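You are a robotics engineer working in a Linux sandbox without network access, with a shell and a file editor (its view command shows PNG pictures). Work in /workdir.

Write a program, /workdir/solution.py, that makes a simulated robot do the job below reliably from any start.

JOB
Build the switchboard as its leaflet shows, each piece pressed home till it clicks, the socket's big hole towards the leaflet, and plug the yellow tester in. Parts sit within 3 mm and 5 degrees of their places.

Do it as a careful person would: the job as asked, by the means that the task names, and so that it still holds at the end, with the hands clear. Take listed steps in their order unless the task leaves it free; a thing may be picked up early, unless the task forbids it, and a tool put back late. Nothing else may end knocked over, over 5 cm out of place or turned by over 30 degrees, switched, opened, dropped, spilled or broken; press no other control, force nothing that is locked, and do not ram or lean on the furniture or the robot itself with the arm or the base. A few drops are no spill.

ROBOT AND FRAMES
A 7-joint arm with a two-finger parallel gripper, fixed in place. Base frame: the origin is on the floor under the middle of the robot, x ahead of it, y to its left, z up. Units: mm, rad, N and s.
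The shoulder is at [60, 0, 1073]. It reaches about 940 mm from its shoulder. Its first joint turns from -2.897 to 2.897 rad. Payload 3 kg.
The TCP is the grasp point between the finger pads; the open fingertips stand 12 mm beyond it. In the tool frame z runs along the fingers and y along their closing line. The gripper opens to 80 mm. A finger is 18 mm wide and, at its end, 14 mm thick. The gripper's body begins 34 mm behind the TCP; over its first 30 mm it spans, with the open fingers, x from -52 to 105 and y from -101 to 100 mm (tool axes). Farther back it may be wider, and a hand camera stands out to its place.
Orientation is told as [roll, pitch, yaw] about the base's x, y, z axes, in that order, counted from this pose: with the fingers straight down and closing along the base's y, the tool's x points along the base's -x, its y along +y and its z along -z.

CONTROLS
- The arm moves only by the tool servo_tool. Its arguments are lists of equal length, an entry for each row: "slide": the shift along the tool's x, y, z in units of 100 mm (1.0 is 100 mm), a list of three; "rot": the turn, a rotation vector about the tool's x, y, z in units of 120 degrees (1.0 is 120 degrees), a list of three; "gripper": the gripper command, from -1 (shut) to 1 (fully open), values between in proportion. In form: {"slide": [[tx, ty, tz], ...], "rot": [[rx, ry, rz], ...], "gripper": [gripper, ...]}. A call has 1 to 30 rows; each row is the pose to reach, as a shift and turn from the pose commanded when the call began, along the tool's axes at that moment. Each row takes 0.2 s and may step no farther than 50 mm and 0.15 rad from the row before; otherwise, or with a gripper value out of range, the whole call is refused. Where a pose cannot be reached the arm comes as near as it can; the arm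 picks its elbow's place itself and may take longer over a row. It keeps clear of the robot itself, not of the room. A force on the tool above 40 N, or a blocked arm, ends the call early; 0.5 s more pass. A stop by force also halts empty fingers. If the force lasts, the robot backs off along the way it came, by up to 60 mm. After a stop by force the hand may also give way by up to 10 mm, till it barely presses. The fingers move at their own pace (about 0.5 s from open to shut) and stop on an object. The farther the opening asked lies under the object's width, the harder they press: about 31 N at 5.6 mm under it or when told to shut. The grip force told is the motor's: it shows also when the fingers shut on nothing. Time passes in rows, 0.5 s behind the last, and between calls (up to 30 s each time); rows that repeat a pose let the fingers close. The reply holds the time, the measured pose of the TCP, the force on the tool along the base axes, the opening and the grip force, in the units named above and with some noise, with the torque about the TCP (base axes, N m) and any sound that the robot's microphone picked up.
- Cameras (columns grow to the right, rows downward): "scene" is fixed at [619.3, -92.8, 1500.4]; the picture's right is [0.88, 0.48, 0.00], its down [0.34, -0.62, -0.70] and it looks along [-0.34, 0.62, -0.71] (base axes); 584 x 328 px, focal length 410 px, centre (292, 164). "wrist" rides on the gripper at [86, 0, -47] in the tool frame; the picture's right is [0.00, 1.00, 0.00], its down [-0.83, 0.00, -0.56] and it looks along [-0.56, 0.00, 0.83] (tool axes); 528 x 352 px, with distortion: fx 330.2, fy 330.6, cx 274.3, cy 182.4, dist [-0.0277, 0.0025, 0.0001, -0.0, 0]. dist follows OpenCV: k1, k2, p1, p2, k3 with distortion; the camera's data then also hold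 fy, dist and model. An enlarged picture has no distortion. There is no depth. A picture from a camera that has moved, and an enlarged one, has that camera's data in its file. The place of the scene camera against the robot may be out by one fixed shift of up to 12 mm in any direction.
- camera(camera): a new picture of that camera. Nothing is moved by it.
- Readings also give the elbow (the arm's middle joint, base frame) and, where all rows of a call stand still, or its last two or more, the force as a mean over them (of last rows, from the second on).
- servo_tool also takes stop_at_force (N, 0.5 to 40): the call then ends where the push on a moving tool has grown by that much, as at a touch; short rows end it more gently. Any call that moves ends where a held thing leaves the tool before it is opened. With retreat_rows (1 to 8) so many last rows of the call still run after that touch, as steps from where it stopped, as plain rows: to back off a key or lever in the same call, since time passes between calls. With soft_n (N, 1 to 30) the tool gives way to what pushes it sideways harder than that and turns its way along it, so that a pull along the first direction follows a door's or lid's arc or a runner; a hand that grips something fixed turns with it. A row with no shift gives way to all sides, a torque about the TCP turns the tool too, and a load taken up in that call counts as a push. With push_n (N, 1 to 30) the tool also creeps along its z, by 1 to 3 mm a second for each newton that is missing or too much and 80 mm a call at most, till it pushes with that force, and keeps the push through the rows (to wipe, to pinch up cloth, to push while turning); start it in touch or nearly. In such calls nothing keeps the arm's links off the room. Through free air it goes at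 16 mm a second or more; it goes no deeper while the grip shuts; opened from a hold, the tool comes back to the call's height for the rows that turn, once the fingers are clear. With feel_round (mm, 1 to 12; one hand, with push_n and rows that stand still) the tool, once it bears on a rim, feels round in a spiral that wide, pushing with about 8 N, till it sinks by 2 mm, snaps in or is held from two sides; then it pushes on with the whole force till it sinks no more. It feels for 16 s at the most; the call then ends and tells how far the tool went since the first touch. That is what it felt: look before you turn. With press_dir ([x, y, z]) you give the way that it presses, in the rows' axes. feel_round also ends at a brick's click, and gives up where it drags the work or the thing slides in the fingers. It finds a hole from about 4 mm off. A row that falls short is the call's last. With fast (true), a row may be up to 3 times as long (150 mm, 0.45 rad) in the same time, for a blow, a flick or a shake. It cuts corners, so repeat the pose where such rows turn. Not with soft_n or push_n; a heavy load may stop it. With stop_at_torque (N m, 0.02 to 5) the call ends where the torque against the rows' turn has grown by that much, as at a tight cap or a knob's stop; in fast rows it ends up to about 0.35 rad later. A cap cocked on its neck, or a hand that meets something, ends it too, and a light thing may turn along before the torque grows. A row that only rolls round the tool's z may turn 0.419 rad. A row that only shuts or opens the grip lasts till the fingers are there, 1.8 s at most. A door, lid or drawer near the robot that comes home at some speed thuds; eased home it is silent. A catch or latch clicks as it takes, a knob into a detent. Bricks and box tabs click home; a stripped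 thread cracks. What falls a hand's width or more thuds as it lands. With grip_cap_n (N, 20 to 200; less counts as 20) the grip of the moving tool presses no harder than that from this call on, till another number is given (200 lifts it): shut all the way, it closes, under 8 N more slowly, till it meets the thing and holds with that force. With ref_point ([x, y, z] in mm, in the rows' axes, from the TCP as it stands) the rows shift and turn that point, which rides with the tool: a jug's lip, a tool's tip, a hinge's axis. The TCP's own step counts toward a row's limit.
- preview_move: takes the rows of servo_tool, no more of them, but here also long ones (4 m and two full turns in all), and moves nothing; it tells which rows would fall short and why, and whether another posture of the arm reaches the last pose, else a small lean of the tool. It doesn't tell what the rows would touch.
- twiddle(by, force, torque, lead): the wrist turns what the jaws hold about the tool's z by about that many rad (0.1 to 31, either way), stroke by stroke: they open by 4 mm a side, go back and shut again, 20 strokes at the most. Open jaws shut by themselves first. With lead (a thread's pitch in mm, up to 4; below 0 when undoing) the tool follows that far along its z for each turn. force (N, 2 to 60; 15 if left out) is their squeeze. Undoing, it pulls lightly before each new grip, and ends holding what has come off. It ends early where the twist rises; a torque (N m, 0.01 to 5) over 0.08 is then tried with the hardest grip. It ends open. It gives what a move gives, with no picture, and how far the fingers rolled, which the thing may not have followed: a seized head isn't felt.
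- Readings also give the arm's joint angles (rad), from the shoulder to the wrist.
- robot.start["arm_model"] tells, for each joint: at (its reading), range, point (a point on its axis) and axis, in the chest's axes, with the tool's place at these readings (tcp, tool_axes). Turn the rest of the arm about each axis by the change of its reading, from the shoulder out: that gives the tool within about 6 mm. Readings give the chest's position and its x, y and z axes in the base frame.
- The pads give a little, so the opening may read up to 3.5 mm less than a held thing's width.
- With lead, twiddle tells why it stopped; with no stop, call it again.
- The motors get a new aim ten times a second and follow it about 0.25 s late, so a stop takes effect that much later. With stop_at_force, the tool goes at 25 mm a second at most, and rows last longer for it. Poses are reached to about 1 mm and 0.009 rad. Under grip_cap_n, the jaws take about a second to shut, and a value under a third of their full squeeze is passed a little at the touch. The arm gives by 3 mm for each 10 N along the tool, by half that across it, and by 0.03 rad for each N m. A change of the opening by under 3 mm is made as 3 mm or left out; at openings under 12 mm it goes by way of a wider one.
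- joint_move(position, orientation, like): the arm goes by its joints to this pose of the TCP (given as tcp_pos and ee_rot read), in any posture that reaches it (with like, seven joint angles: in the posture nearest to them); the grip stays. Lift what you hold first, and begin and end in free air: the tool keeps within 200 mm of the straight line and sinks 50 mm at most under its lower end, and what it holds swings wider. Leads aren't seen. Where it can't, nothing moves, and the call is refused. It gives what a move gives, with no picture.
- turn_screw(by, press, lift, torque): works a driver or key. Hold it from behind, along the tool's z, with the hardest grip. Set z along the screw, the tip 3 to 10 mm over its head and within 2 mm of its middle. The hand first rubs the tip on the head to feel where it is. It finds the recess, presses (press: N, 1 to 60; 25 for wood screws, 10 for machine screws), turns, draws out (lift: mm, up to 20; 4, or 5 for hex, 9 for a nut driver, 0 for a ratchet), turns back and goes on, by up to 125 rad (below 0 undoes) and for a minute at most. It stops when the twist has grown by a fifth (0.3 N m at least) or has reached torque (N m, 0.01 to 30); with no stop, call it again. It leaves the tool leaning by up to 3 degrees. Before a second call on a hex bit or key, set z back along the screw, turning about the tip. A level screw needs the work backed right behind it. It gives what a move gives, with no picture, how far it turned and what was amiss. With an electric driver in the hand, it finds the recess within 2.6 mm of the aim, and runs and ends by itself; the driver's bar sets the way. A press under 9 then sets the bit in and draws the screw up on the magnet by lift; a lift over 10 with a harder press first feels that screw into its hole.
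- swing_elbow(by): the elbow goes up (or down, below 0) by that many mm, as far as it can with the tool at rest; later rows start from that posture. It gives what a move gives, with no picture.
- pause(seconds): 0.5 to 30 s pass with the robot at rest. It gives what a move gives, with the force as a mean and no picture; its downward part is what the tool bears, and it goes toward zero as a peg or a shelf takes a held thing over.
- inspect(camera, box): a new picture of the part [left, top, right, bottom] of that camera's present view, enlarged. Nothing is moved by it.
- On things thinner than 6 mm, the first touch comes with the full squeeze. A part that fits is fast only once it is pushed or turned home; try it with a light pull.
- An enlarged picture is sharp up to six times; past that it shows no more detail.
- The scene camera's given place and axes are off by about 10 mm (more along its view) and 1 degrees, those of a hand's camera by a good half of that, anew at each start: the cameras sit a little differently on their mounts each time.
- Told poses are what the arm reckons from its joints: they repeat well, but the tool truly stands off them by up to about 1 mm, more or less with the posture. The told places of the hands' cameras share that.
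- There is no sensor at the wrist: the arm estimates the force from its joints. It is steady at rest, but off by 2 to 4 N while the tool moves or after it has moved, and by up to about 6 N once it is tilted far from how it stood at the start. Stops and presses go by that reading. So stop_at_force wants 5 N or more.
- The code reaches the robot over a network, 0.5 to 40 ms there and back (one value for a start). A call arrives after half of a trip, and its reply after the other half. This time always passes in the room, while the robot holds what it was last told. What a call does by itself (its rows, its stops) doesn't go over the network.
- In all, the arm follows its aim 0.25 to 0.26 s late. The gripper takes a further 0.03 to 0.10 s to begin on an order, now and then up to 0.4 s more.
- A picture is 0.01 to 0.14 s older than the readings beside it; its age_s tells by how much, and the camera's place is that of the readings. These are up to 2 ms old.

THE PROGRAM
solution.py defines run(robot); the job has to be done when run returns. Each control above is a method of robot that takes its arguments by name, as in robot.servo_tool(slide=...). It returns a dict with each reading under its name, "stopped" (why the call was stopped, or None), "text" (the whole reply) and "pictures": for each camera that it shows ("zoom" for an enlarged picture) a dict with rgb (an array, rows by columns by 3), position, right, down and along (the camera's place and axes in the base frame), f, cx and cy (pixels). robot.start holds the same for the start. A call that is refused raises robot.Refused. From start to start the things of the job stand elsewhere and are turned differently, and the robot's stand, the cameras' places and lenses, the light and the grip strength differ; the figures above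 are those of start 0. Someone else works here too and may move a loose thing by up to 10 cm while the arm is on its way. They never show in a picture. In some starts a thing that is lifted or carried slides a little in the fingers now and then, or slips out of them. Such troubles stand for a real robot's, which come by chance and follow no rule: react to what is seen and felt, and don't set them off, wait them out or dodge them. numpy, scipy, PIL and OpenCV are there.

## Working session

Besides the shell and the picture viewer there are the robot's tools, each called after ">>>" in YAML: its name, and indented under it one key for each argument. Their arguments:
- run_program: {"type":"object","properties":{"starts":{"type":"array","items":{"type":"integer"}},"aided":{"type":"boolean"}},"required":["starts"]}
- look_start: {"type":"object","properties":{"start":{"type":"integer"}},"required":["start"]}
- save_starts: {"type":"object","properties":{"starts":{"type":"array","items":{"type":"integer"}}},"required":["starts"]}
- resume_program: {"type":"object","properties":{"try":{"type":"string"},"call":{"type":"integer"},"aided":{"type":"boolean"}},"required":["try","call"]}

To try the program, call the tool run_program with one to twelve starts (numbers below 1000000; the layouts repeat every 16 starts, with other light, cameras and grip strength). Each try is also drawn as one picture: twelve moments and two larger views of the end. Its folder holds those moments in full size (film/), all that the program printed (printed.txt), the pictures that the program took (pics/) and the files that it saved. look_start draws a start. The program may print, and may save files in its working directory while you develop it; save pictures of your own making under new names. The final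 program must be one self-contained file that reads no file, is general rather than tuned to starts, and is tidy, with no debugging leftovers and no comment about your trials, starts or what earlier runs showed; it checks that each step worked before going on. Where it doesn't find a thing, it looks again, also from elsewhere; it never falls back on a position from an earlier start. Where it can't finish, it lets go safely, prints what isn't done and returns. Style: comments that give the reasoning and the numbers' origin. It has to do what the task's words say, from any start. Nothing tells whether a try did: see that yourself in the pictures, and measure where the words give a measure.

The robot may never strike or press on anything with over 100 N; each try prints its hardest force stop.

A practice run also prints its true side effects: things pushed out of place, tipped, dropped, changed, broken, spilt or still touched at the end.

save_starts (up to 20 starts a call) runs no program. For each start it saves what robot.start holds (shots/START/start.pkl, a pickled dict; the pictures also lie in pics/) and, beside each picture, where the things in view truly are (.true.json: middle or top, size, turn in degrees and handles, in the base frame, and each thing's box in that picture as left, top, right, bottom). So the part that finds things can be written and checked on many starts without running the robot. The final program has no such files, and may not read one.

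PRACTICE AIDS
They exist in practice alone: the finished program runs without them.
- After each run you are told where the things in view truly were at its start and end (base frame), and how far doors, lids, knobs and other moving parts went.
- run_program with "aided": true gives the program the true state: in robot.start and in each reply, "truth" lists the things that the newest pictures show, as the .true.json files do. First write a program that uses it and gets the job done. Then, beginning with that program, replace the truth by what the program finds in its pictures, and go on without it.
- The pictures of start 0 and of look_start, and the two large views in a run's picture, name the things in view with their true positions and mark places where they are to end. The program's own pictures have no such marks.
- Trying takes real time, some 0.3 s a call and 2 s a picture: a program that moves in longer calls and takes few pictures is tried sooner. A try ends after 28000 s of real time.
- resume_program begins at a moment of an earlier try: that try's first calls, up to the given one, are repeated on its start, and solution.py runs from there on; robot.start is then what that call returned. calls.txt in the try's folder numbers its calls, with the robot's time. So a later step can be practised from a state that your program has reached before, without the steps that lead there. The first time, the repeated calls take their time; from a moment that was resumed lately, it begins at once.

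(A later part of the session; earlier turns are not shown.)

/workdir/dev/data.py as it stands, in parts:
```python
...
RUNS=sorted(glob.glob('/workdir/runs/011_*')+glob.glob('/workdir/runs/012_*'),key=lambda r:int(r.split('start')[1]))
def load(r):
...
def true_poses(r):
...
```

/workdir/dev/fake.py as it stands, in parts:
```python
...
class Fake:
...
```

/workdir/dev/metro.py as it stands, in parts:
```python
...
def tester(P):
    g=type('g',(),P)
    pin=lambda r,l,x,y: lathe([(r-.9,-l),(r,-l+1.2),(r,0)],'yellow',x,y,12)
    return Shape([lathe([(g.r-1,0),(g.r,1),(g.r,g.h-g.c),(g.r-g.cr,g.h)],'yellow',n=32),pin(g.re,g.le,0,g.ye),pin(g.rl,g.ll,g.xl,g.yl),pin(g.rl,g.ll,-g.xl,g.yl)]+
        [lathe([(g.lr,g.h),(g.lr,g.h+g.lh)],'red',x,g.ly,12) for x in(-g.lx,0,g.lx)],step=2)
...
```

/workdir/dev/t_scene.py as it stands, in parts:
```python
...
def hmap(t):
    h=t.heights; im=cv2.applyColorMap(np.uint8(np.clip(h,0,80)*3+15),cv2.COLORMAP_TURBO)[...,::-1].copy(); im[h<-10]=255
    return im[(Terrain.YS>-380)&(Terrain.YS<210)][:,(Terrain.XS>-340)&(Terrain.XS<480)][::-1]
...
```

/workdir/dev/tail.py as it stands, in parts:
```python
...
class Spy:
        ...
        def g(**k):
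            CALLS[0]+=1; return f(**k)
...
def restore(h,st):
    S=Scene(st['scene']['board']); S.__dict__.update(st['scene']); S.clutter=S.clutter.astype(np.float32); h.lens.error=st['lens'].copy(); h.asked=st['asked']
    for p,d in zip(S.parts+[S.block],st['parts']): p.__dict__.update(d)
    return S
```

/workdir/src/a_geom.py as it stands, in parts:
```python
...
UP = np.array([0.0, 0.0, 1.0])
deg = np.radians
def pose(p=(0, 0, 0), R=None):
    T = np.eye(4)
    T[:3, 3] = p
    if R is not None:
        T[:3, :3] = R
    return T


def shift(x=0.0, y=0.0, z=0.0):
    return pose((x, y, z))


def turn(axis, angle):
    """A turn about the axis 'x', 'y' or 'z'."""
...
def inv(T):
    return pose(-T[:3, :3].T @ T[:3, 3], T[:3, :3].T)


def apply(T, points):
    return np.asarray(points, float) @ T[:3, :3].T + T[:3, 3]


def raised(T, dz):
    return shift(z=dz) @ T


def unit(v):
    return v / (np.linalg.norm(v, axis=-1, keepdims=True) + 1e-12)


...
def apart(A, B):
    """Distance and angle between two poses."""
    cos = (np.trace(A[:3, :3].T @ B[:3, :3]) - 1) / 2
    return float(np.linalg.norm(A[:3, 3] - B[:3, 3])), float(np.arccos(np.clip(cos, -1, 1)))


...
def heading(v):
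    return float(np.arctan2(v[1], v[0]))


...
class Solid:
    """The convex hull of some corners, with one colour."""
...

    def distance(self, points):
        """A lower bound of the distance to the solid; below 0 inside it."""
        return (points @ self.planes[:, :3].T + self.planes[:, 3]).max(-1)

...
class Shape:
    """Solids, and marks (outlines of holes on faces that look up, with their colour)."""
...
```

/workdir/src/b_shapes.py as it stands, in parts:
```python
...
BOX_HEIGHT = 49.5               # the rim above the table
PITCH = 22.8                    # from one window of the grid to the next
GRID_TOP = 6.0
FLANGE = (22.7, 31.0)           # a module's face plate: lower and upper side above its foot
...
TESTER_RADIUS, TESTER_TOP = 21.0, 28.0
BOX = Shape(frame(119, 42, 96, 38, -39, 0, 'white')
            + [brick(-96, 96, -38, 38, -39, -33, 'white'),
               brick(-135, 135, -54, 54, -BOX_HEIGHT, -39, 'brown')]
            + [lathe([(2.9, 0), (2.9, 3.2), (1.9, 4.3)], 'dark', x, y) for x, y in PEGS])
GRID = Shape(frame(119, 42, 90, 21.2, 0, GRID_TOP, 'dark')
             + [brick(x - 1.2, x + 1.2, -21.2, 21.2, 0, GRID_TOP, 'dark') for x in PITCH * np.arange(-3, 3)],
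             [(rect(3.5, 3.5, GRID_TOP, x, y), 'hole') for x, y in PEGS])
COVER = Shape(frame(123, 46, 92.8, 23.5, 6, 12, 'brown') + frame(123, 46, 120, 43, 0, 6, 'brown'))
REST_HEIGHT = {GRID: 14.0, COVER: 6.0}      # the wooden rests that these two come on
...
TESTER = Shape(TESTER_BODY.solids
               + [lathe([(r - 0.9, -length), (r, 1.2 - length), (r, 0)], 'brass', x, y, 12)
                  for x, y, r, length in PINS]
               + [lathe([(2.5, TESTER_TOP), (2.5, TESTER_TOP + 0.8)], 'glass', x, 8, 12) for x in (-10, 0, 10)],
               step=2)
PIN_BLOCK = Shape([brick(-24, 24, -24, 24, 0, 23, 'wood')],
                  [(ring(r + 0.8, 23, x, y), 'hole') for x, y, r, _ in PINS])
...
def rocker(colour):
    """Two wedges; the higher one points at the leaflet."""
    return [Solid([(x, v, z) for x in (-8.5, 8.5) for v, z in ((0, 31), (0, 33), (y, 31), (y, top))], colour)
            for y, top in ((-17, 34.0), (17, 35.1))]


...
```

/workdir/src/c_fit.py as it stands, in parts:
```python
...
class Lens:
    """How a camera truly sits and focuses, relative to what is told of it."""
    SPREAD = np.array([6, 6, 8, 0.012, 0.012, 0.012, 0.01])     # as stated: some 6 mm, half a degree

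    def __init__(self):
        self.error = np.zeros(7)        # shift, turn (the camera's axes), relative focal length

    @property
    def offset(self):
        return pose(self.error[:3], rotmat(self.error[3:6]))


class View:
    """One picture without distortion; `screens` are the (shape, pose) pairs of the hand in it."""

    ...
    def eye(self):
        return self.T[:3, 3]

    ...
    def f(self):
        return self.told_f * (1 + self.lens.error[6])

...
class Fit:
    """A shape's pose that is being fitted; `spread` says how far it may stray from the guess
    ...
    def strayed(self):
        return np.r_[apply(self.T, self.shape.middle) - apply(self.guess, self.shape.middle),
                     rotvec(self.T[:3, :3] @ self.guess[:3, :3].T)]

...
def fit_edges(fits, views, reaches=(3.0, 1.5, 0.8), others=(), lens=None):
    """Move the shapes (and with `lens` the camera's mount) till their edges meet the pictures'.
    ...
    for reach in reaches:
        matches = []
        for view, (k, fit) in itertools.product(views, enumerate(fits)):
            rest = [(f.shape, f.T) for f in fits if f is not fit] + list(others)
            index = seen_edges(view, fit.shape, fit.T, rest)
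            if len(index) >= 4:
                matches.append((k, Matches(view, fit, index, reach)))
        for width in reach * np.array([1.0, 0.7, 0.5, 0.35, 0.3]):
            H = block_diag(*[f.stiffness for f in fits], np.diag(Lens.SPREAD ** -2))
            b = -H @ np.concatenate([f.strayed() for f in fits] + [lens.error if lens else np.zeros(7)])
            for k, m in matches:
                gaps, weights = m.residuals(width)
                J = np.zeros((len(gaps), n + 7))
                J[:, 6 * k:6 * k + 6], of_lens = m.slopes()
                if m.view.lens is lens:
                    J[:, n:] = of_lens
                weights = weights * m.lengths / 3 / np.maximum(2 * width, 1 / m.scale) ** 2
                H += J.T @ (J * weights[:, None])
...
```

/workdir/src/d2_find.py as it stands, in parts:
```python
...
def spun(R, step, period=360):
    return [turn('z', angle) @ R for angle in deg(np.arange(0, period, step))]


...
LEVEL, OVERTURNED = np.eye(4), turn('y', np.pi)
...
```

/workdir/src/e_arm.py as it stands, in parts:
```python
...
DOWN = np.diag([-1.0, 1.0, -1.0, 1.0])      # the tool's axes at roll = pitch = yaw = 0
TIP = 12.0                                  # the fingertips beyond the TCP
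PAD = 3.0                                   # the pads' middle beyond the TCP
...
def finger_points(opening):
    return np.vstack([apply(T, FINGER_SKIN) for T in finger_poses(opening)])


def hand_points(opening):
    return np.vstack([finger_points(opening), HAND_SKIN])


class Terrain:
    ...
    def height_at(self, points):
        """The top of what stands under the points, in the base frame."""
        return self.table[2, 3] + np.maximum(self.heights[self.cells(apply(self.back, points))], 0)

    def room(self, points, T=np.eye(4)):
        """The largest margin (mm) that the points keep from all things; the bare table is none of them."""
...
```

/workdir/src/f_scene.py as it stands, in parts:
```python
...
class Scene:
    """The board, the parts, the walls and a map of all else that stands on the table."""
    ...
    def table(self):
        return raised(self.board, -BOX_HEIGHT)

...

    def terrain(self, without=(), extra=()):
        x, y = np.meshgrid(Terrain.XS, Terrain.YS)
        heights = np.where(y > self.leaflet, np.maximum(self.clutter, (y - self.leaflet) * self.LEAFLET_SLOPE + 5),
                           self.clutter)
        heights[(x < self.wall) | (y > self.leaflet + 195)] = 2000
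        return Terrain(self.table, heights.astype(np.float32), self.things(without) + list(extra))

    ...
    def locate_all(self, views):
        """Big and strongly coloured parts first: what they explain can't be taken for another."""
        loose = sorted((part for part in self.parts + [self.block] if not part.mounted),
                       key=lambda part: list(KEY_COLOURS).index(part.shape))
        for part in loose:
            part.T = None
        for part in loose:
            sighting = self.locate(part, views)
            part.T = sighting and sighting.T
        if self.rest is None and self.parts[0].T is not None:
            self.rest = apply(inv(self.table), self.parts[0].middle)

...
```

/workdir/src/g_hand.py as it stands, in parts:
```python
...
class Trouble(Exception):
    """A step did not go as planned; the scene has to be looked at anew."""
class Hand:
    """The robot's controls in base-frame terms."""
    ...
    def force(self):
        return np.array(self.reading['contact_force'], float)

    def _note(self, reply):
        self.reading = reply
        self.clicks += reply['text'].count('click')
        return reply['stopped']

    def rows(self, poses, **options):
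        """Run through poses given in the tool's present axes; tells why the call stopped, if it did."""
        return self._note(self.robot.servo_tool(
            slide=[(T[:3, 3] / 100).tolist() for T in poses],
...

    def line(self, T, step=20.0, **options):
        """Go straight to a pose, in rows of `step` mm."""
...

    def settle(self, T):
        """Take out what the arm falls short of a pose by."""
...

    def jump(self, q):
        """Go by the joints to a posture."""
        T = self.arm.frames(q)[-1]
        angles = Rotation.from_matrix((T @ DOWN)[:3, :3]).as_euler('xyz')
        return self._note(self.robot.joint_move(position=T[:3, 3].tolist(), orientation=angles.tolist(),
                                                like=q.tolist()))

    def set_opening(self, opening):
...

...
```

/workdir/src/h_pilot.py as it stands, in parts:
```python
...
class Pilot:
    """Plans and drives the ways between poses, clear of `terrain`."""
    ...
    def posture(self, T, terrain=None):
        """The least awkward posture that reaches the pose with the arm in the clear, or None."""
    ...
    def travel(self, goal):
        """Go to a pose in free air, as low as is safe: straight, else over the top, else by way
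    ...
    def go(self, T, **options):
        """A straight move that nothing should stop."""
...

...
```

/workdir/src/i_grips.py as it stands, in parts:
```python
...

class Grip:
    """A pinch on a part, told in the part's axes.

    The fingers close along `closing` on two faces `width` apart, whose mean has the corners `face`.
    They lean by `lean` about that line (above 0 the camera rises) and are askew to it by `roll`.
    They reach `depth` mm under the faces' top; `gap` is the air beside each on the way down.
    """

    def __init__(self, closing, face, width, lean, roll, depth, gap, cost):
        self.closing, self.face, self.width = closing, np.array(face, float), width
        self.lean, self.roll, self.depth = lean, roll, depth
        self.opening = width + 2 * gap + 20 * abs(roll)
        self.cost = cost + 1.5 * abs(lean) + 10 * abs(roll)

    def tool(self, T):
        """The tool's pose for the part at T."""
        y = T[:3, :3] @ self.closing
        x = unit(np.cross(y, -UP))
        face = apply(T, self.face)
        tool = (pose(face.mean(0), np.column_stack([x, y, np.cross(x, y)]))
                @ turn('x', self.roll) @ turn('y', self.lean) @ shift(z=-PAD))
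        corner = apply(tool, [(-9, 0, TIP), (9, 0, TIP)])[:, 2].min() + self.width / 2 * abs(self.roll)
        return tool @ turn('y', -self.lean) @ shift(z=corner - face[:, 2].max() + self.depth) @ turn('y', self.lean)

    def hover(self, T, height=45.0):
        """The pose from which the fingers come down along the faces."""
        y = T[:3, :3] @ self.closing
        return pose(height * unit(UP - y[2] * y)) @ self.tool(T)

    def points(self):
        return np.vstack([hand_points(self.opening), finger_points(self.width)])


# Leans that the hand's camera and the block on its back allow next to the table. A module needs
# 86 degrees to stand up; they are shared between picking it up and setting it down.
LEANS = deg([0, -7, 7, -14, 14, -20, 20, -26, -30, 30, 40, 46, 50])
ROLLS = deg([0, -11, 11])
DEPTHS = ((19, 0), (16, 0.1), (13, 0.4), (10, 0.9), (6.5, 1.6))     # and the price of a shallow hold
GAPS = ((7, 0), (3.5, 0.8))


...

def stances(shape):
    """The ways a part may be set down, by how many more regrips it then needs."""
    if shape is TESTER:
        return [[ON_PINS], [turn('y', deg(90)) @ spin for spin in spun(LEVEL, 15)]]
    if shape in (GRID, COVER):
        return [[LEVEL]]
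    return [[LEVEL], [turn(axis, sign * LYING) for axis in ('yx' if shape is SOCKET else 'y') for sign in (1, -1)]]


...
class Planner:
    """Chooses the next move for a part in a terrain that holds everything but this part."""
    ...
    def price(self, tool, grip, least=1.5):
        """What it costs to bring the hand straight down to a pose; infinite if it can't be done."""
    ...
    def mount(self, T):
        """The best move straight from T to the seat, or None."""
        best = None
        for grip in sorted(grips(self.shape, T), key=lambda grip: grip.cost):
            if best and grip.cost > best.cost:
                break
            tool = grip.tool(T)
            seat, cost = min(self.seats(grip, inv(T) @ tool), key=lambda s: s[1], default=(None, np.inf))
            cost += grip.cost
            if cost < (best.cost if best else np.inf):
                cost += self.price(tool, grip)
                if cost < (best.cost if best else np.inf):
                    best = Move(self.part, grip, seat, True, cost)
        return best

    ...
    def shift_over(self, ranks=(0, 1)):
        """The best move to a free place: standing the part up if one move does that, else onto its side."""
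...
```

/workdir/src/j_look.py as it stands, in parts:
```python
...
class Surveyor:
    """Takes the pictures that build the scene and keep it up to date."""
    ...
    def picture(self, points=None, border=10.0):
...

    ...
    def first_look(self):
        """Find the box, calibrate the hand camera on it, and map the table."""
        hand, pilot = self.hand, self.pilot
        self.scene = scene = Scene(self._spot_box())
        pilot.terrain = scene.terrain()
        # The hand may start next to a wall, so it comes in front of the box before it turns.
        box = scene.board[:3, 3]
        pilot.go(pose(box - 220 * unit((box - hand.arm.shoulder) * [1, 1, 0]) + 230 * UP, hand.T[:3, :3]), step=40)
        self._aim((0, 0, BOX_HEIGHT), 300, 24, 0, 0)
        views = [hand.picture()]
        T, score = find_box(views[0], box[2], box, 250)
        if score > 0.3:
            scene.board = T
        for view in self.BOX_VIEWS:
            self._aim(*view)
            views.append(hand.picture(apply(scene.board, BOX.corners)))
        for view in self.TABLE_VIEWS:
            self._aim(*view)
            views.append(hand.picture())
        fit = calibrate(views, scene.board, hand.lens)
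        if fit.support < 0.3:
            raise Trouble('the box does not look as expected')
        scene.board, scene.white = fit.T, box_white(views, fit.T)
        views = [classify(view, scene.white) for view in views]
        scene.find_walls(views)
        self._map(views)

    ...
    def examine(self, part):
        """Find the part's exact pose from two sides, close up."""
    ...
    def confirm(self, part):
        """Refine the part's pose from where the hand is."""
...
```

View /tmp/a.png

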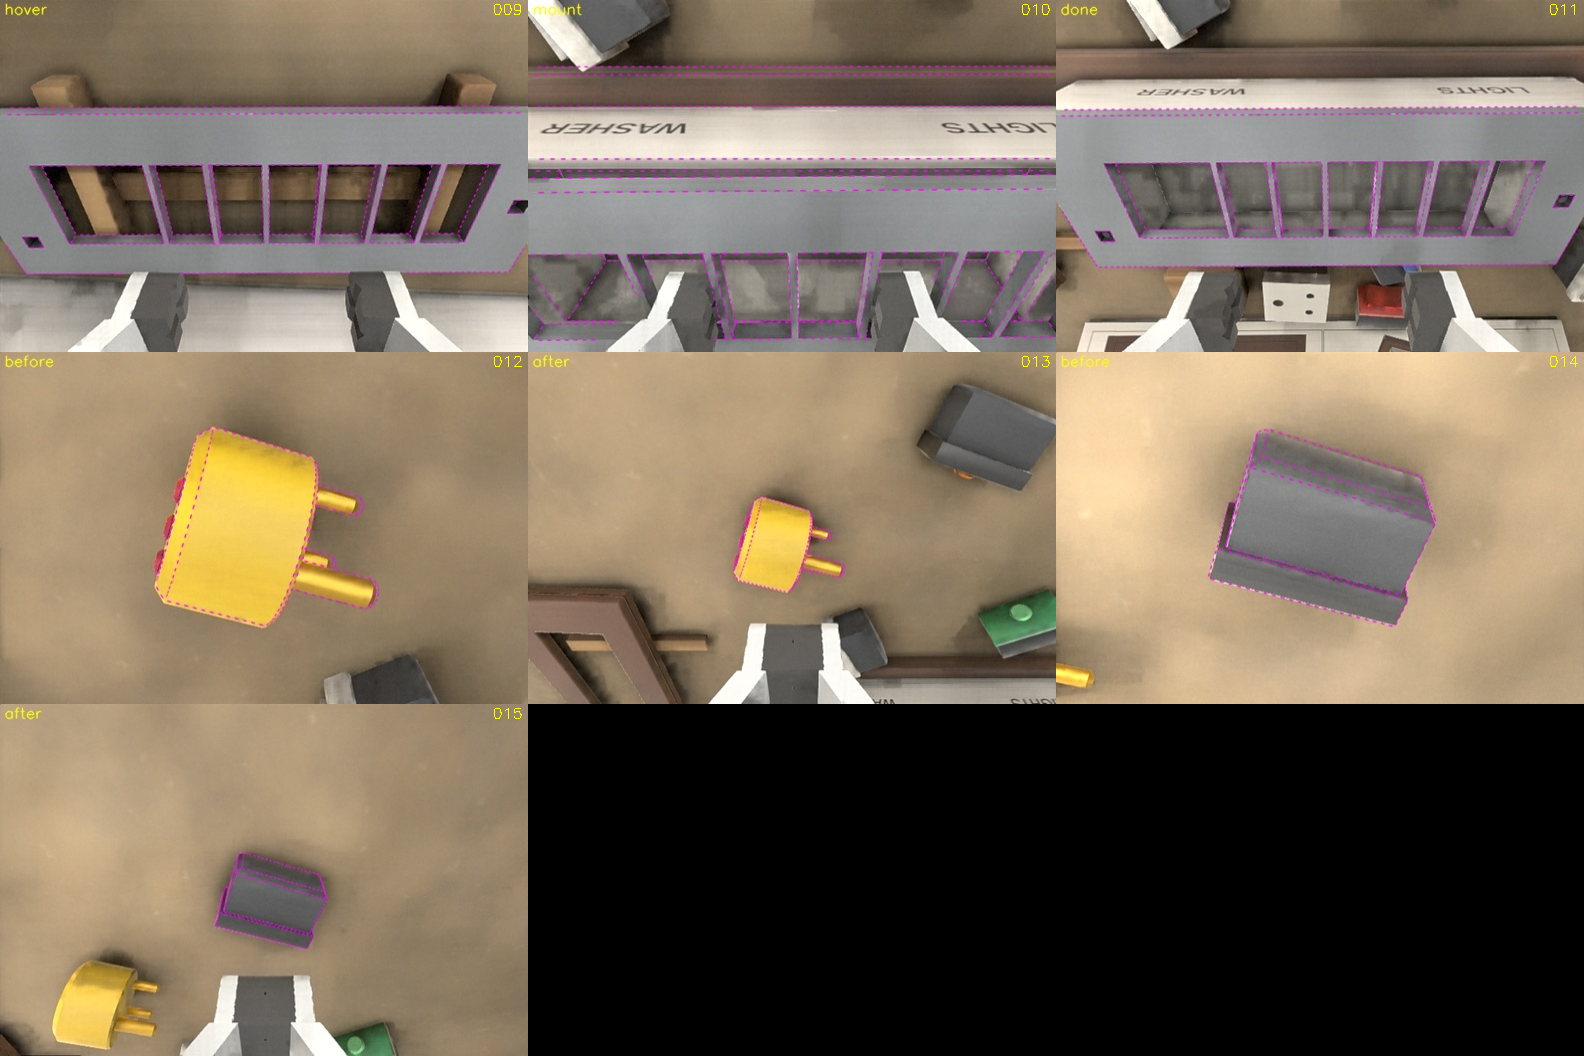

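```bash
cd /workdir; python - <<'E'
def sub(p,a,b,c=1):
    s=open(p).read(); assert a in s,(p,a); open(p,'w').write(s.replace(a,b))
p='src/c_fit.py'
sub(p,'''    SPREAD = np.array([6, 6, 8, 0.012, 0.012, 0.012, 0.01])     # as stated: some 6 mm, half a degree

    def __init__(self):
        self.error = np.zeros(7)        # shift, turn (the camera's axes), relative focal length
''','''
    def __init__(self):
        self.error = np.zeros(7)        # shift, turn (the camera's axes), relative focal length
        self.expected = np.zeros(7)
        self.spread = np.array([6, 6, 8, 0.012, 0.012, 0.012, 0.01])    # as stated: some 6 mm, half a degree

    def freeze(self):
        """After the calibration, about an eighth of the doubt is left."""
        self.expected, self.spread = self.error.copy(), self.spread / 8
''')
sub(p,'''np.diag(Lens.SPREAD ** -2))
            b = -H @ np.concatenate([f.strayed() for f in fits] + [lens.error if lens else np.zeros(7)])''',
'''np.diag(lens.spread ** -2) if lens else np.eye(7))
            b = -H @ np.concatenate([f.strayed() for f in fits] + [lens.error - lens.expected if lens else np.zeros(7)])''')
sub('src/d0_box.py','Lens.SPREAD','lens.spread')
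sub('src/j_look.py','''        scene.board, scene.white =''','''        hand.lens.freeze()
        scene.board, scene.white =''')
sub('dev/tail.py',"h.lens.error=st['lens'].copy();","h.lens.error=st['lens'].copy(); h.lens.freeze();")
p='src/g_hand.py'
sub(p,'''        self.clicks += reply['text'].count('click')
''','''        heard = reply['text'].partition('heard:')[2]
        self.clicks += 'snap' in heard or 'click' in heard
''')
sub(p,'''    def jump(self, q):''','''    def feel(self, T, step=2.0, force=8.0):
        """Go slowly towards a pose till something is touched; tells by how much it fell short."""
        self.line(T, step, stop_at_force=force)
        return apart(self.T, T)[0]

    def press(self, force, **options):
        """Push straight down, giving way to the sides, then take the load off again."""
        down = (-UP @ self.T[:3, :3]).tolist()
        self.rows([np.eye(4)] * 8, push_n=force, press_dir=down, **options)
        deepest = self.T
        self.rows([pose(-0.25 * max(self.force[2], 0) * np.array(down))])     # the arm gives 0.3 mm a newton
        return deepest

    def jump(self, q):''')
p='src/a_geom.py'
sub(p,'''    def distance(self, points):
        """A lower''','''    def moved(self, T):
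        return Solid(apply(T, self.corners), self.colour)

    def distance(self, points):
        """A lower''')
p='src/f_scene.py'
sub(p,'''    def terrain(self, without''','''    def built(self):
        """The box and all that is mounted on it, as one shape."""
        mounted = [(part.shape, inv(self.board) @ part.T) for part in self.parts if part.mounted]
        return Shape(BOX.solids + [solid.moved(T) for shape, T in mounted for solid in shape.solids],
                     [(apply(T, outline), colour) for shape, T in mounted for outline, colour in shape.marks])

    def terrain(self, without''')
sub(p,'''        if self.rest is None and''','''        tester = self.parts[-1]
        if not tester.mounted and tester.T is not None and tester.T[2, 2] > np.cos(deg(6)):
            self.block.T = tester.T @ shift(z=-PIN_BLOCK.high[2])      # only in its block does it stand straight
        if self.rest is None and''')
p='src/i_grips.py'; s=open(p).read()
a=s.index('class Grip:'); b=s.index('def stances(')
s=s[:a]+'''class Grip:
    """A pinch on a part, told in the part's axes.

    The fingers close along `closing` on two faces `width` apart, whose mean has the corners `face`.
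    They lean by `lean` about that line (above 0 the camera rises) and reach `depth` mm under the
    faces' top; `gap` is the air beside each of them on the way down.
    """

    def __init__(self, closing, face, width, lean, depth, gap, cost):
        self.closing, self.face, self.width = closing, np.array(face, float), width
        self.lean, self.depth, self.opening = lean, depth, width + 2 * gap
        self.cost = cost + 1.5 * abs(lean)

    def tool(self, T, height=0.0):
        """The tool's pose for the part at T, or `height` mm before it on the way down the faces."""
        y = T[:3, :3] @ self.closing
        x = unit(np.cross(y, -UP))
        down, face = np.cross(x, y), apply(T, self.face)
        tool = pose(face.mean(0), np.column_stack([x, y, down])) @ turn('y', self.lean) @ shift(z=-PAD)
        reached = (apply(tool, [(-9, 0, TIP), (9, 0, TIP)]) @ down).max() - (face @ down).min()
        return pose((self.depth - height - reached) * down) @ tool

    def points(self):
        return np.vstack([hand_points(self.opening), finger_points(self.width)])


# Leans that the hand's camera and the block on its back allow next to the table. A module needs
# 86 degrees to stand up; they are shared between picking it up and setting it down.
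LEANS = deg([0, -7, 7, -14, 14, -20, 20, -26, -30, 30, 40, 46, 50])
DEPTHS = ((19, 0), (16, 0.1), (13, 0.4), (10, 0.9), (6.5, 1.6))     # and the price of a shallow hold
GAPS = ((7, 0), (3.5, 0.8))


def grips(shape, T):
    """All pinches of the shape at T whose closing line is about level, the cheapest first."""
    leans, depths, gaps = LEANS, DEPTHS, GAPS
    if shape is GRID:
        # Through two windows, or at an end where the middle is out of reach. The fingers just fit.
        spans = [(x, 2 * PITCH + 2.4, 0.03 * abs(x)) for x in PITCH * np.arange(-2, 2)] + [(-104.5, 29, 3), (104.5, 29, 3)]
        faces = [(X, [(x, 0, GRID_TOP)], width, cost) for x, width, cost in spans]
        leans, depths, gaps = LEANS[:5], ((5, 0),), ((2, 0),)
    elif shape is COVER:
        # By one rail, and only just deep enough: the inner finger will hang over the modules.
        faces = [(Y, [(x, y, 12)], 22.5, 0.04 * abs(x)) for x in (0, -25, 25, -50, 50) for y in (-34.75, 34.75)]
        leans, depths = LEANS[:5], ((5.5, 0),)
    elif shape is TESTER:
        level = np.cross(T[2, :3], Z)
        first = heading(level) if np.linalg.norm(level) > 0.1 else 0.0
        faces = [(turn('z', first + a)[:3, 0], [(0, 0, 6), (0, 0, 25)], 2 * TESTER_RADIUS, 0)
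                 for a in deg(np.arange(0, 180, 15))]
        if abs(T[2, 2]) < 0.5:      # lying, its faces are the lines at the height of its axis
            depths = ((14, 0), (10, 0.2), (6.5, 0.9))
    else:
        half = shape.high[0]
        faces = [(Y, [(x, 0, z) for x in (-half, half) for z in FLANGE], 45, 0)]
        faces += [(X, [(0, y + shove, z) for y in (-22.5, 22.5) for z in FLANGE], 2 * half, 0.2 + abs(shove) / 20)
                  for shove in ((0, -10, 10) if abs(T[2, 1]) < 0.5 else (0,))]
        if abs(T[2, 2]) < 0.5:      # lying, it can be taken by its body too
            faces += [(Y, [(x, 0, 11) for x in (1.4 - half, half - 1.4)], 41.6, 1)]
    return sorted((Grip(sign * closing, face, width, lean, depth, gap, cost + shallow + tight + 4 * abs(T[2, :3] @ closing))
                   for closing, face, width, cost in faces if abs(T[2, :3] @ closing) < 0.37
                   for sign, lean, (depth, shallow), (gap, tight) in itertools.product((1, -1), leans, depths, gaps)),
                  key=lambda grip: grip.cost)


'''+s[b:]
s=s.replace("sorted(grips(self.shape, T), key=lambda grip: grip.cost)","grips(self.shape, T)")
s+='''
    def ease(self):
        """The cost of the easiest way to take the part up at all."""
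        return self.easiest(self.part.T)

    def easiest(self, T, limit=np.inf):
        for grip in grips(self.shape, T):
            if grip.cost < limit:
                limit = min(limit, grip.cost + self.price(grip.tool(T), grip))
        return limit

    def drag(self, limit):
        """A tool pose with the shut fingertips on the part, and the level shift that brings the part
        to where it can be taken for less than `limit`; or None."""
        T, best = self.part.T, None
        outline = apply(T, self.shape.points)
        ground = self.terrain.table[2, 3]
        for distance, angle in itertools.product((20, 40, 65, 95), deg(np.arange(0, 360, 20))):
            way = distance * np.array([np.cos(angle), np.sin(angle), 0])
            # It may start in touch with something, but has to come clear of it at once.
            swept = np.vstack([outline + t * unit(way) for t in np.arange(5, distance + 6, 5)])
            if (self.terrain.height_at(swept) > np.maximum(swept[:, 2], ground + 1)).any():
                continue
            effort = distance / 40
            cost = effort + self.easiest(pose(way) @ T, limit - effort)
            tool = self._dragger(way) if cost < limit - 0.01 else None
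            if tool is not None:
                best, limit = (tool, way), cost
        return best

    def _dragger(self, way):
        corners = apply(self.part.T, self.shape.corners)
        middle = apply(self.part.T, (0, 0, TESTER_TOP / 2) if self.shape is TESTER else self.shape.middle)
        top = np.r_[middle[:2], corners[:, 2].max()]
        pinch, options = Grip(Y, [top], 0, 0, 0, 0, 0), []
        for lean, yaw in itertools.product(LEANS[:7], deg(np.arange(0, 360, 20))):
            tool = pose(top) @ turn('z', yaw) @ DOWN @ turn('y', lean) @ shift(9 * np.sign(lean), 0, -TIP)
            cost = 3 * abs(lean) + max(self.price(pose(t * way) @ tool, pinch, 4.5) for t in (0, 0.5, 1))
            options.append((cost, tool))
        cost, tool = min(options, key=lambda option: option[0])
        return tool if cost < np.inf else None
'''
open(p,'w').write(s)
E
cat > src/k_handle.py <<'E'


# ======================================================================
# Handling
# ======================================================================
class Handler:
    """Picks, sets down and mounts parts; every step is checked, and raises Trouble if it failed."""
    HOVER = 45.0            # from here the camera has the part in the middle of its picture
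    PUSH = 30.0             # the firmest push that a push fit is said to need
    # How far a part hangs over its seat for the last look: just clear of all it has to enter.
    LAST_LOOK = {GRID: 12.0, COVER: 24.0, TESTER: 28.0}
    # Openings at which both fingertips bear on a part's rim, and on no button or rocker.
    STRADDLE = {GRID: 50.0, COVER: 55.0, TESTER: 22.0}

    def __init__(self, hand, pilot, eyes):
        self.hand, self.pilot, self.eyes = hand, pilot, eyes
        self.held = self.grip = self.hold = None        # the part, its pinch and its pose in tool axes

    @property
    def scene(self):
        return self.eyes.scene

    def rise(self, height):
        self.pilot.go(raised(self.hand.T, height), step=10)

    def pick(self, part, grip):
        hand, pilot = self.hand, self.pilot
        pilot.terrain = self.scene.terrain()
        hand.set_opening(grip.opening)
        pilot.travel(grip.tool(part.T, self.HOVER))
        self.eyes.confirm(part)
        above, tool = grip.tool(part.T, grip.depth + 6), grip.tool(part.T)
        if hand.feel(above, 4) < 2.5:
            hand.settle(above)
            hand.feel(tool)
        if apart(hand.T, tool)[0] > 2.5:
            raise Trouble(f'the hand met something on the way to the {part.name}')
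        hand.set_opening(grip.width - 10)       # twice what the full squeeze needs
        self.held, self.grip = part, grip
        self.hold = shift(y=-(inv(hand.T) @ tool)[1, 3]) @ inv(hand.T) @ part.T       # the jaws centre it
        self.check_grip()
        pilot.terrain, pilot.load = self.scene.terrain([part]), apply(self.hold, part.shape.points)
        if hand.feel(pose(grip.tool(part.T, 35)[:3, 3] - tool[:3, 3]) @ hand.T, 5, 15) > 5:
            raise Trouble(f'the {part.name} is caught')
        self.check_grip()

    def check_grip(self):
        """The pads give, so a held part reads up to 3.5 mm thinner than it is."""
        if not -4 < self.hand.opening - self.grip.width < 2.5:
            raise Trouble(f'the {self.held.name} is not properly in the fingers')

    def release(self):
        part = self.held
        part.T = self.hand.T @ self.hold
        self.hand.set_opening(self.grip.opening)
        self.held, self.pilot.load = None, np.zeros((0, 3))
        self.rise(self.HOVER)

    def look_in_hand(self, target=None):
        """Measure how the part sits in the fingers; with a target on the board, also the board's
        pose in the same picture, so that the camera's errors cancel. Gives the board's pose."""
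        hand, scene, part = self.hand, self.scene, self.held
        self.check_grip()
        points = apply(hand.T @ self.hold, part.shape.corners)
        view = self.eyes.picture(points if target is None else np.vstack([points, apply(target, part.shape.corners)]), 15)
        # Between flat pads a part can only slide, and turn about the closing line; a round one also rolls.
        roll = 0.1 if part.shape is TESTER else 0.03
        spread, axes = (5, 0.15, 5, roll, 0.15, roll), hand.T[:3, :3]
        held, board = Fit(part.shape, hand.T @ self.hold, spread, axes), None
        fit_edges([held], [view], (5, 3, 1.5))
        if target is not None:
            board = Fit(scene.built(), scene.board, (1, 1, 0.7, 0.003, 0.003, 0.005))
            fit_edges([held, board], [view], (2, 1.2, 0.8, 0.6), lens=hand.lens)
            hand.lens.error = hand.lens.expected.copy()
        self.fits = held, board
        if held.support < 0.3:
            raise Trouble(f'the {part.name} has shifted in the fingers')
        self.hold = inv(hand.T) @ held.T
        self.pilot.load = apply(self.hold, part.shape.points)
        return board and board.T

    def set_down(self, goal):
        hand = self.hand
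        self.pilot.travel(raised(goal, 30) @ inv(self.hold))
        self.look_in_hand()
        hand.settle(raised(goal, 12) @ inv(self.hold))
        if hand.feel(raised(goal, -2) @ inv(self.hold), 1, 5) > 6:
            raise Trouble(f'the {self.held.name} met something on its way to the table')
        self.release()

    def mount(self, seat):
        """Bring the held part into its seat and press it home."""
        hand, part = self.hand, self.held
        on_board, clicks = inv(self.scene.board) @ seat, hand.clicks
        lift = self.LAST_LOOK.get(part.shape, 36.0)
        self.pilot.travel(raised(seat, lift) @ inv(self.hold))
        for _ in range(3):
            hand.settle(raised(seat, lift) @ inv(self.hold))
            seat = self.look_in_hand(seat) @ on_board
            hand.settle(raised(seat, lift - 4) @ inv(self.hold))
            tool = seat @ inv(self.hold)
            hand.feel(raised(tool, -1), 1.5)
            if part.shape is COVER:
                break
            if hand.T[2, 3] - tool[2, 3] > 3.5:     # on a rim, not yet on the catch
                hand.press(self.PUSH, feel_round=3)
            else:
                hand.press(self.PUSH, soft_n=3)
            if hand.clicks > clicks or hand.T[2, 3] - tool[2, 3] < 3.5:
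                break
            self.rise(tool[2, 3] + lift - hand.T[2, 3])
        else:
            raise Trouble(f'the {part.name} does not go in')
        self.release()
        if hand.clicks == clicks:
            self.press(part, seat)
        if hand.clicks == clicks:
            raise Trouble(f'the {part.name} did not click')
        part.T, part.mounted = self.scene.board @ on_board, True

    def press(self, part, seat):
        """Press a part that lies in its seat home with the fingertips."""
        hand, pilot = self.hand, self.pilot
        height = FLANGE[1] if part.shape not in self.STRADDLE else part.shape.high[2]
        tools = [seat @ shift(z=height + TIP) @ spin @ DOWN for spin in spun(LEVEL, 180)]
        tool = min(tools, key=lambda T: (pilot.posture(T) is None, apart(T, hand.T)[1]))
        pilot.terrain = self.scene.terrain()
        hand.set_opening(self.STRADDLE.get(part.shape, 37.0))
        pilot.travel(raised(tool, 25))
        hand.settle(raised(tool, 12))
        hand.feel(raised(tool, -1), 1.5)
        hand.press(self.PUSH)
        self.rise(self.HOVER)

    def drag(self, part, tool, way):
        """Draw a part over the table under the shut fingertips."""
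        hand, pilot = self.hand, self.pilot
        pilot.terrain = self.scene.terrain()
        hand.set_opening(0)
        pilot.travel(raised(tool, self.HOVER))
        before = part.middle
        self.eyes.confirm(part)
        tool = pose((part.middle - before) * [1, 1, 0]) @ tool
        hand.feel(raised(tool, 6), 4)
        if hand.feel(raised(tool, -4), 1, 5) > 8:
            raise Trouble(f'the hand met something on the way to the {part.name}')
        hand.rows([np.eye(4)] * 3, push_n=7, press_dir=(-UP @ hand.T[:3, :3]).tolist())
        hand.line(pose(way) @ hand.T, 3, push_n=7, press_dir=(-UP @ hand.T[:3, :3]).tolist(), stop_at_force=15)
        self.rise(self.HOVER)
        part.T = pose(0.75 * way) @ part.T      # it slips or rolls a little under the fingers
        self.eyes.examine(part)
E
cat > src/l_job.py <<'E'


# ======================================================================
# The job
# ======================================================================
class Job:
    """Decides what to do next, from the scene as it is known."""
    AWKWARD = 4.0           # a pick that costs more has under 4.5 mm of room and a poor hold

    def __init__(self, robot):
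        self.hand = Hand(robot)
        self.pilot = Pilot(self.hand)
        self.eyes = Surveyor(self.hand, self.pilot)
        self.handler = Handler(self.hand, self.pilot, self.eyes)

    @property
    def scene(self):
        return self.eyes.scene

    def loose(self):
        return [part for part in self.scene.parts if not part.mounted and part.T is not None]

    def planner(self, part, without=(), extra=()):
        return Planner(self.pilot, self.scene, part, self.scene.terrain([part, *without], extra))

    def must_go_early(self, part):
        """Whether the growing board would run into the part, or bar the hand from it."""
        scene = self.scene
        earlier = scene.parts[:scene.parts.index(part)]
        x, y, z = np.abs(apply(inv(scene.table) @ part.T, part.shape.points)).T
        if ((x < COVER.high[0] + 4) & (y < COVER.high[1] + 4) & (z > BOX_HEIGHT - 6)).any():
            return True
        board = [(other.shape, scene.board @ other.seat) for other in earlier]
        return self.planner(part, self.loose(), board).ease() > self.AWKWARD

    def choose(self, part, may_mount, waiting=()):
        """The next step for the part, or for a neighbour that is in its way, as a function to call."""
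        planner = self.planner(part)
        ease = planner.ease()
        if ease > self.AWKWARD:
            others = [other for other in self.loose() if other is not part and other not in waiting]
            relief = {other: self.planner(part, [other]).ease() for other in others
                      if np.linalg.norm(other.middle - part.middle) < other.shape.radius + 130}
            for other in sorted(relief, key=relief.get):
                step = relief[other] < ease - 1 and self.choose(other, False, (*waiting, part))
                if step:
                    return step
            drag = part.shape not in REST_HEIGHT and planner.drag(min(ease, 6))
            if drag:
                return lambda: self.handler.drag(part, *drag)
        move = (may_mount and planner.mount(part.T)) or planner.shift_over()
        return move and (lambda: self.carry_out(move))

    def carry_out(self, move):
        self.handler.pick(move.part, move.grip)
        if move.mounts:
            self.handler.mount(move.goal)
        else:
            self.handler.set_down(move.goal)

    def next_step(self):
        scene = self.scene
        if not scene.parts[0].mounted:
            for part in self.loose():
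                step = part.shape not in REST_HEIGHT and self.must_go_early(part) and self.choose(part, False)
                if step:
                    return step
        part = next(part for part in scene.parts if not part.mounted)
        if part.T is None:
            raise Trouble(f'the {part.name} is not to be seen')
        step = self.choose(part, True)
        if not step:
            raise Trouble(f'there is no way to take the {part.name}')
        return step
E
cat > dev/t_plan.py <<'E'
from fake import *
from data import *
import time
sel=[int(a) for a in sys.argv[1:] if a.isdigit()]
def scene_of(r):
    n,views,B,lens=load(r); S=Scene(B); S.wall,S.leaflet,S.clutter,S.rest=pickle.load(open(r+'/room.pkl','rb'))
    tr=[(nm,T) for nm,T,_ in true_poses(r)]
    for p,(nm,T) in zip(S.parts+[S.block],pickle.load(open(r+'/found.pkl','rb'))):
        p.T=T
        if T is None or (p.shape is TESTER and n in (3,25)): p.T=dict(tr).get(nm)
    return n,S
def show(m): g=m.grip; return f"{m.part.name[:3]}:{'M' if m.mounts else 'L' if m.goal[2,2]<.9 else 'U'}{np.degrees(g.lean):.0f}/{m.cost:.0f} "
if __name__=='__main__':
  for r in RUNS:
    if sel and int(r.split('start')[1]) not in sel: continue
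    n,S=scene_of(r); J=Job(Fake(n)); J.eyes.scene=S; t0=time.time(); out=[f'{n}: ']
    def carry(m):
        m.part.T=m.goal; m.part.mounted=m.mounts
        if not m.mounts or m.cost>4.5: out.append(show(m))
    def drag(p,tool,way): p.T=pose(way)@p.T; out.append(f'{p.name[:3]}:DRAG{(way@S.board[:3,:3])[:2].round()} ')
    J.carry_out=carry; J.handler.drag=drag
    try:
        for k in range(30):
            if all(p.mounted for p in S.parts): break
            J.next_step()()
        else: out.append('**LOOP**')
    except Trouble as t: out.append('**'+str(t))
    print(''.join(out),round(time.time()-t0),flush=True)
E
cd dev; export OMP_NUM_THREADS=1 OPENBLAS_NUM_THREADS=1; time (python t_plan.py 0 1 2 3 4 5 6 7 > /tmp/o1 2>&1 & python t_plan.py 24 25 26 27 28 29 30 31 >/tmp/o2 2>&1; wait); cat /tmp/o1 /tmp/o2
```

```text
0: tes:U0/3 fir:U14/4 sec:L7/2 sec:U-30/3 bel:U14/4 cir:L0/1 cir:U-30/2 pil:U-30/4 pow:U-26/3 soc:U7/4  10
1: tes:DRAG[ -0. -40.] tes:U-26/6 pil:DRAG[-17. -10.] fir:U-26/7 sec:L0/0 sec:U-26/3 bel:L14/5 bel:U-30/2 cir:U-30/5 pil:L0/3 pil:U50/3 pow:U-30/3  14
2: bel:L7/6 fir:L14/3 fir:U-30/5 sec:U-26/6 bel:L0/1 bel:L0/1 bel:L0/1 bel:L0/1 bel:L0/1 bel:L0/1 bel:L0/1 bel:L0/1 bel:L0/1 bel:L0/1 bel:L0/1 bel:L0/1 bel:L0/1 bel:L0/1 bel:L0/1 bel:L0/1 bel:L0/1 bel:L0/1 bel:L0/1 bel:L0/1 bel:L0/1 bel:L0/1 bel:L0/1 **LOOP** 16
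3: cir:L20/5 fir:L0/3 fir:U-26/6 sec:U-26/3 bel:L0/6 bel:U-26/5 cir:U-30/2 pil:U-26/3 pow:U-26/2 tes:U7/5  11
4: sec:DRAG[ -0. -20.] bel:DRAG[-26. -31.] fir:L20/3 fir:U-30/4 sec:L7/5 sec:U-30/3 bel:L0/3 bel:U-30/5 cir:U-26/3 pil:U-30/3 pow:U-30/3 soc:U0/3  22
5: fir:U-26/3 sec:U-26/3 **there is no way to take the bell button 11
6: bel:DRAG[17. 10.] fir:U14/3 sec:U50/5 bel:U14/3 cir:L30/5 cir:U-26/4 pil:U-26/3 pow:U-26/3  13
7: cir:U-26/7 soc:DRAG[ -0. -20.] soc:U-7/4 fir:DRAG[ 35. -20.] fir:L0/6 fir:U50/6 sec:L7/5 sec:U-30/4 bel:L0/1 bel:U-30/4 pil:U-26/9 pow:U-26/2 tes:U-20/5  25
24: bel:U-26/4 pow:DRAG[ 14. -38.] fir:U50/6 sec:U-30/7 cir:L0/3 cir:L0/1 cir:L0/1 cir:L0/1 cir:L0/1 cir:L0/1 cir:L0/1 cir:L0/1 cir:L0/1 cir:L0/1 cir:L0/1 cir:L0/1 cir:L0/1 cir:L0/1 cir:L0/1 cir:L0/1 cir:L0/1 cir:L0/1 cir:L0/1 cir:L0/1 cir:L0/1 cir:L0/1 **LOOP** 20
25: fir:DRAG[ 42. -50.] fir:U-30/7 bel:L7/5 bel:U-26/6 cir:U-30/5 pil:L14/4 pil:U-26/4 pow:U-26/2 tes:U-20/3  11
26: fir:U-26/3 sec:L0/0 sec:U-26/3 **there is no way to take the bell button 12
27: fir:L7/2 fir:L0/0 fir:L0/0 fir:L0/0 fir:L0/0 fir:L0/0 fir:L0/0 fir:L0/0 fir:L0/0 fir:L0/0 fir:L0/0 fir:L0/0 fir:L0/0 fir:L0/0 fir:L0/0 fir:L0/0 fir:L0/0 fir:L0/0 fir:L0/0 fir:L0/0 fir:L0/0 fir:L0/0 fir:L0/0 fir:L0/0 fir:L0/0 fir:L0/0 fir:L0/0 fir:L0/0 fir:L0/0 **LOOP** 9
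28: pow:DRAG[ 35. -20.] pow:U-26/7 fir:L0/3 fir:U-30/4 sec:U-30/4 bel:L7/3 bel:U-30/3 cir:U-26/3 pil:U-30/3 soc:U0/2  12
29: fir:U-26/3 sec:U14/4 **there is no way to take the bell button 11
30: fir:DRAG[-56. -32.] fir:L0/3 fir:U-30/3 **there is no way to take the bell button 13
31: pil:DRAG[ 63. -17.] pil:U-26/9 **there is no way to take the first light switch 27
real	2m2.663s
user	3m57.295s
sys	0m1.189s
```

```bash
cd /workdir/dev; export OMP_NUM_THREADS=1 OPENBLAS_NUM_THREADS=1; cat > /tmp/t1.py <<'E'
import sys; sys.path.insert(0,'/workdir/dev')
from t_plan import *
from t_scene import hmap
ims=[]
for n0,k in ((5,3),(26,3),(29,3),(30,3),(31,1)):
    r=[r for r in RUNS if r.endswith('start%d'%n0)][0]
    n,S=scene_of(r); J=Job(Fake(n)); J.eyes.scene=S; p=S.parts[k]; pl=J.planner(p); T=p.T
    outline = apply(T, p.shape.points); ground=S.table[2,3]; line=''
    for distance, angle in itertools.product((20, 40, 65, 95), deg(np.arange(0, 360, 20))):
        way = distance * np.array([np.cos(angle), np.sin(angle), 0])
        swept = np.vstack([outline + t * unit(way) for t in np.arange(5, distance + 6, 5)])
        if (pl.terrain.height_at(swept) > np.maximum(swept[:, 2], ground + 1)).any(): continue
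        e=pl.easiest(pose(way)@T)
        if e<9: line+=f"{(way@S.board[:3,:3])[:2].round()}:{e:.1f}{'' if pl._dragger(way) is not None else 'X'} "
    L=inv(S.table)@p.T
    print(n,apply(L,p.shape.middle).round(),L[:3,1].round(2),S.leaflet,J.must_go_early(p),pl.ease(),line)
    im=hmap(S.terrain()).copy(); ims.append(cv2.resize(im[:200,:400],None,fx=1.4,fy=1.4,interpolation=cv2.INTER_NEAREST))
ims.append(ims[0]*0)
cv2.imwrite('/tmp/a.png',np.vstack([np.hstack(ims[:3]),np.hstack(ims[3:])]))
E
python /tmp/t1.py
```

```text
5 [-74.  94.  10.] [-0.11  0.99 -0.  ] 164.0 True inf 
26 [-31. 126.   9.] [-0.02  1.    0.01] 186.5 True inf 
29 [-35. 108.  10.] [ 0.06 -1.    0.  ] 182.0 True inf 
30 [-46.  82.  10.] [ 0.39 -0.92 -0.  ] 176.0 True inf [-35.  20.]:5.6 [-56.  33.]:5.7 [-94.  17.]:5.7 
31 [-95. 120.  10.] [0.36 0.93 0.01] 174.5 True inf 
```

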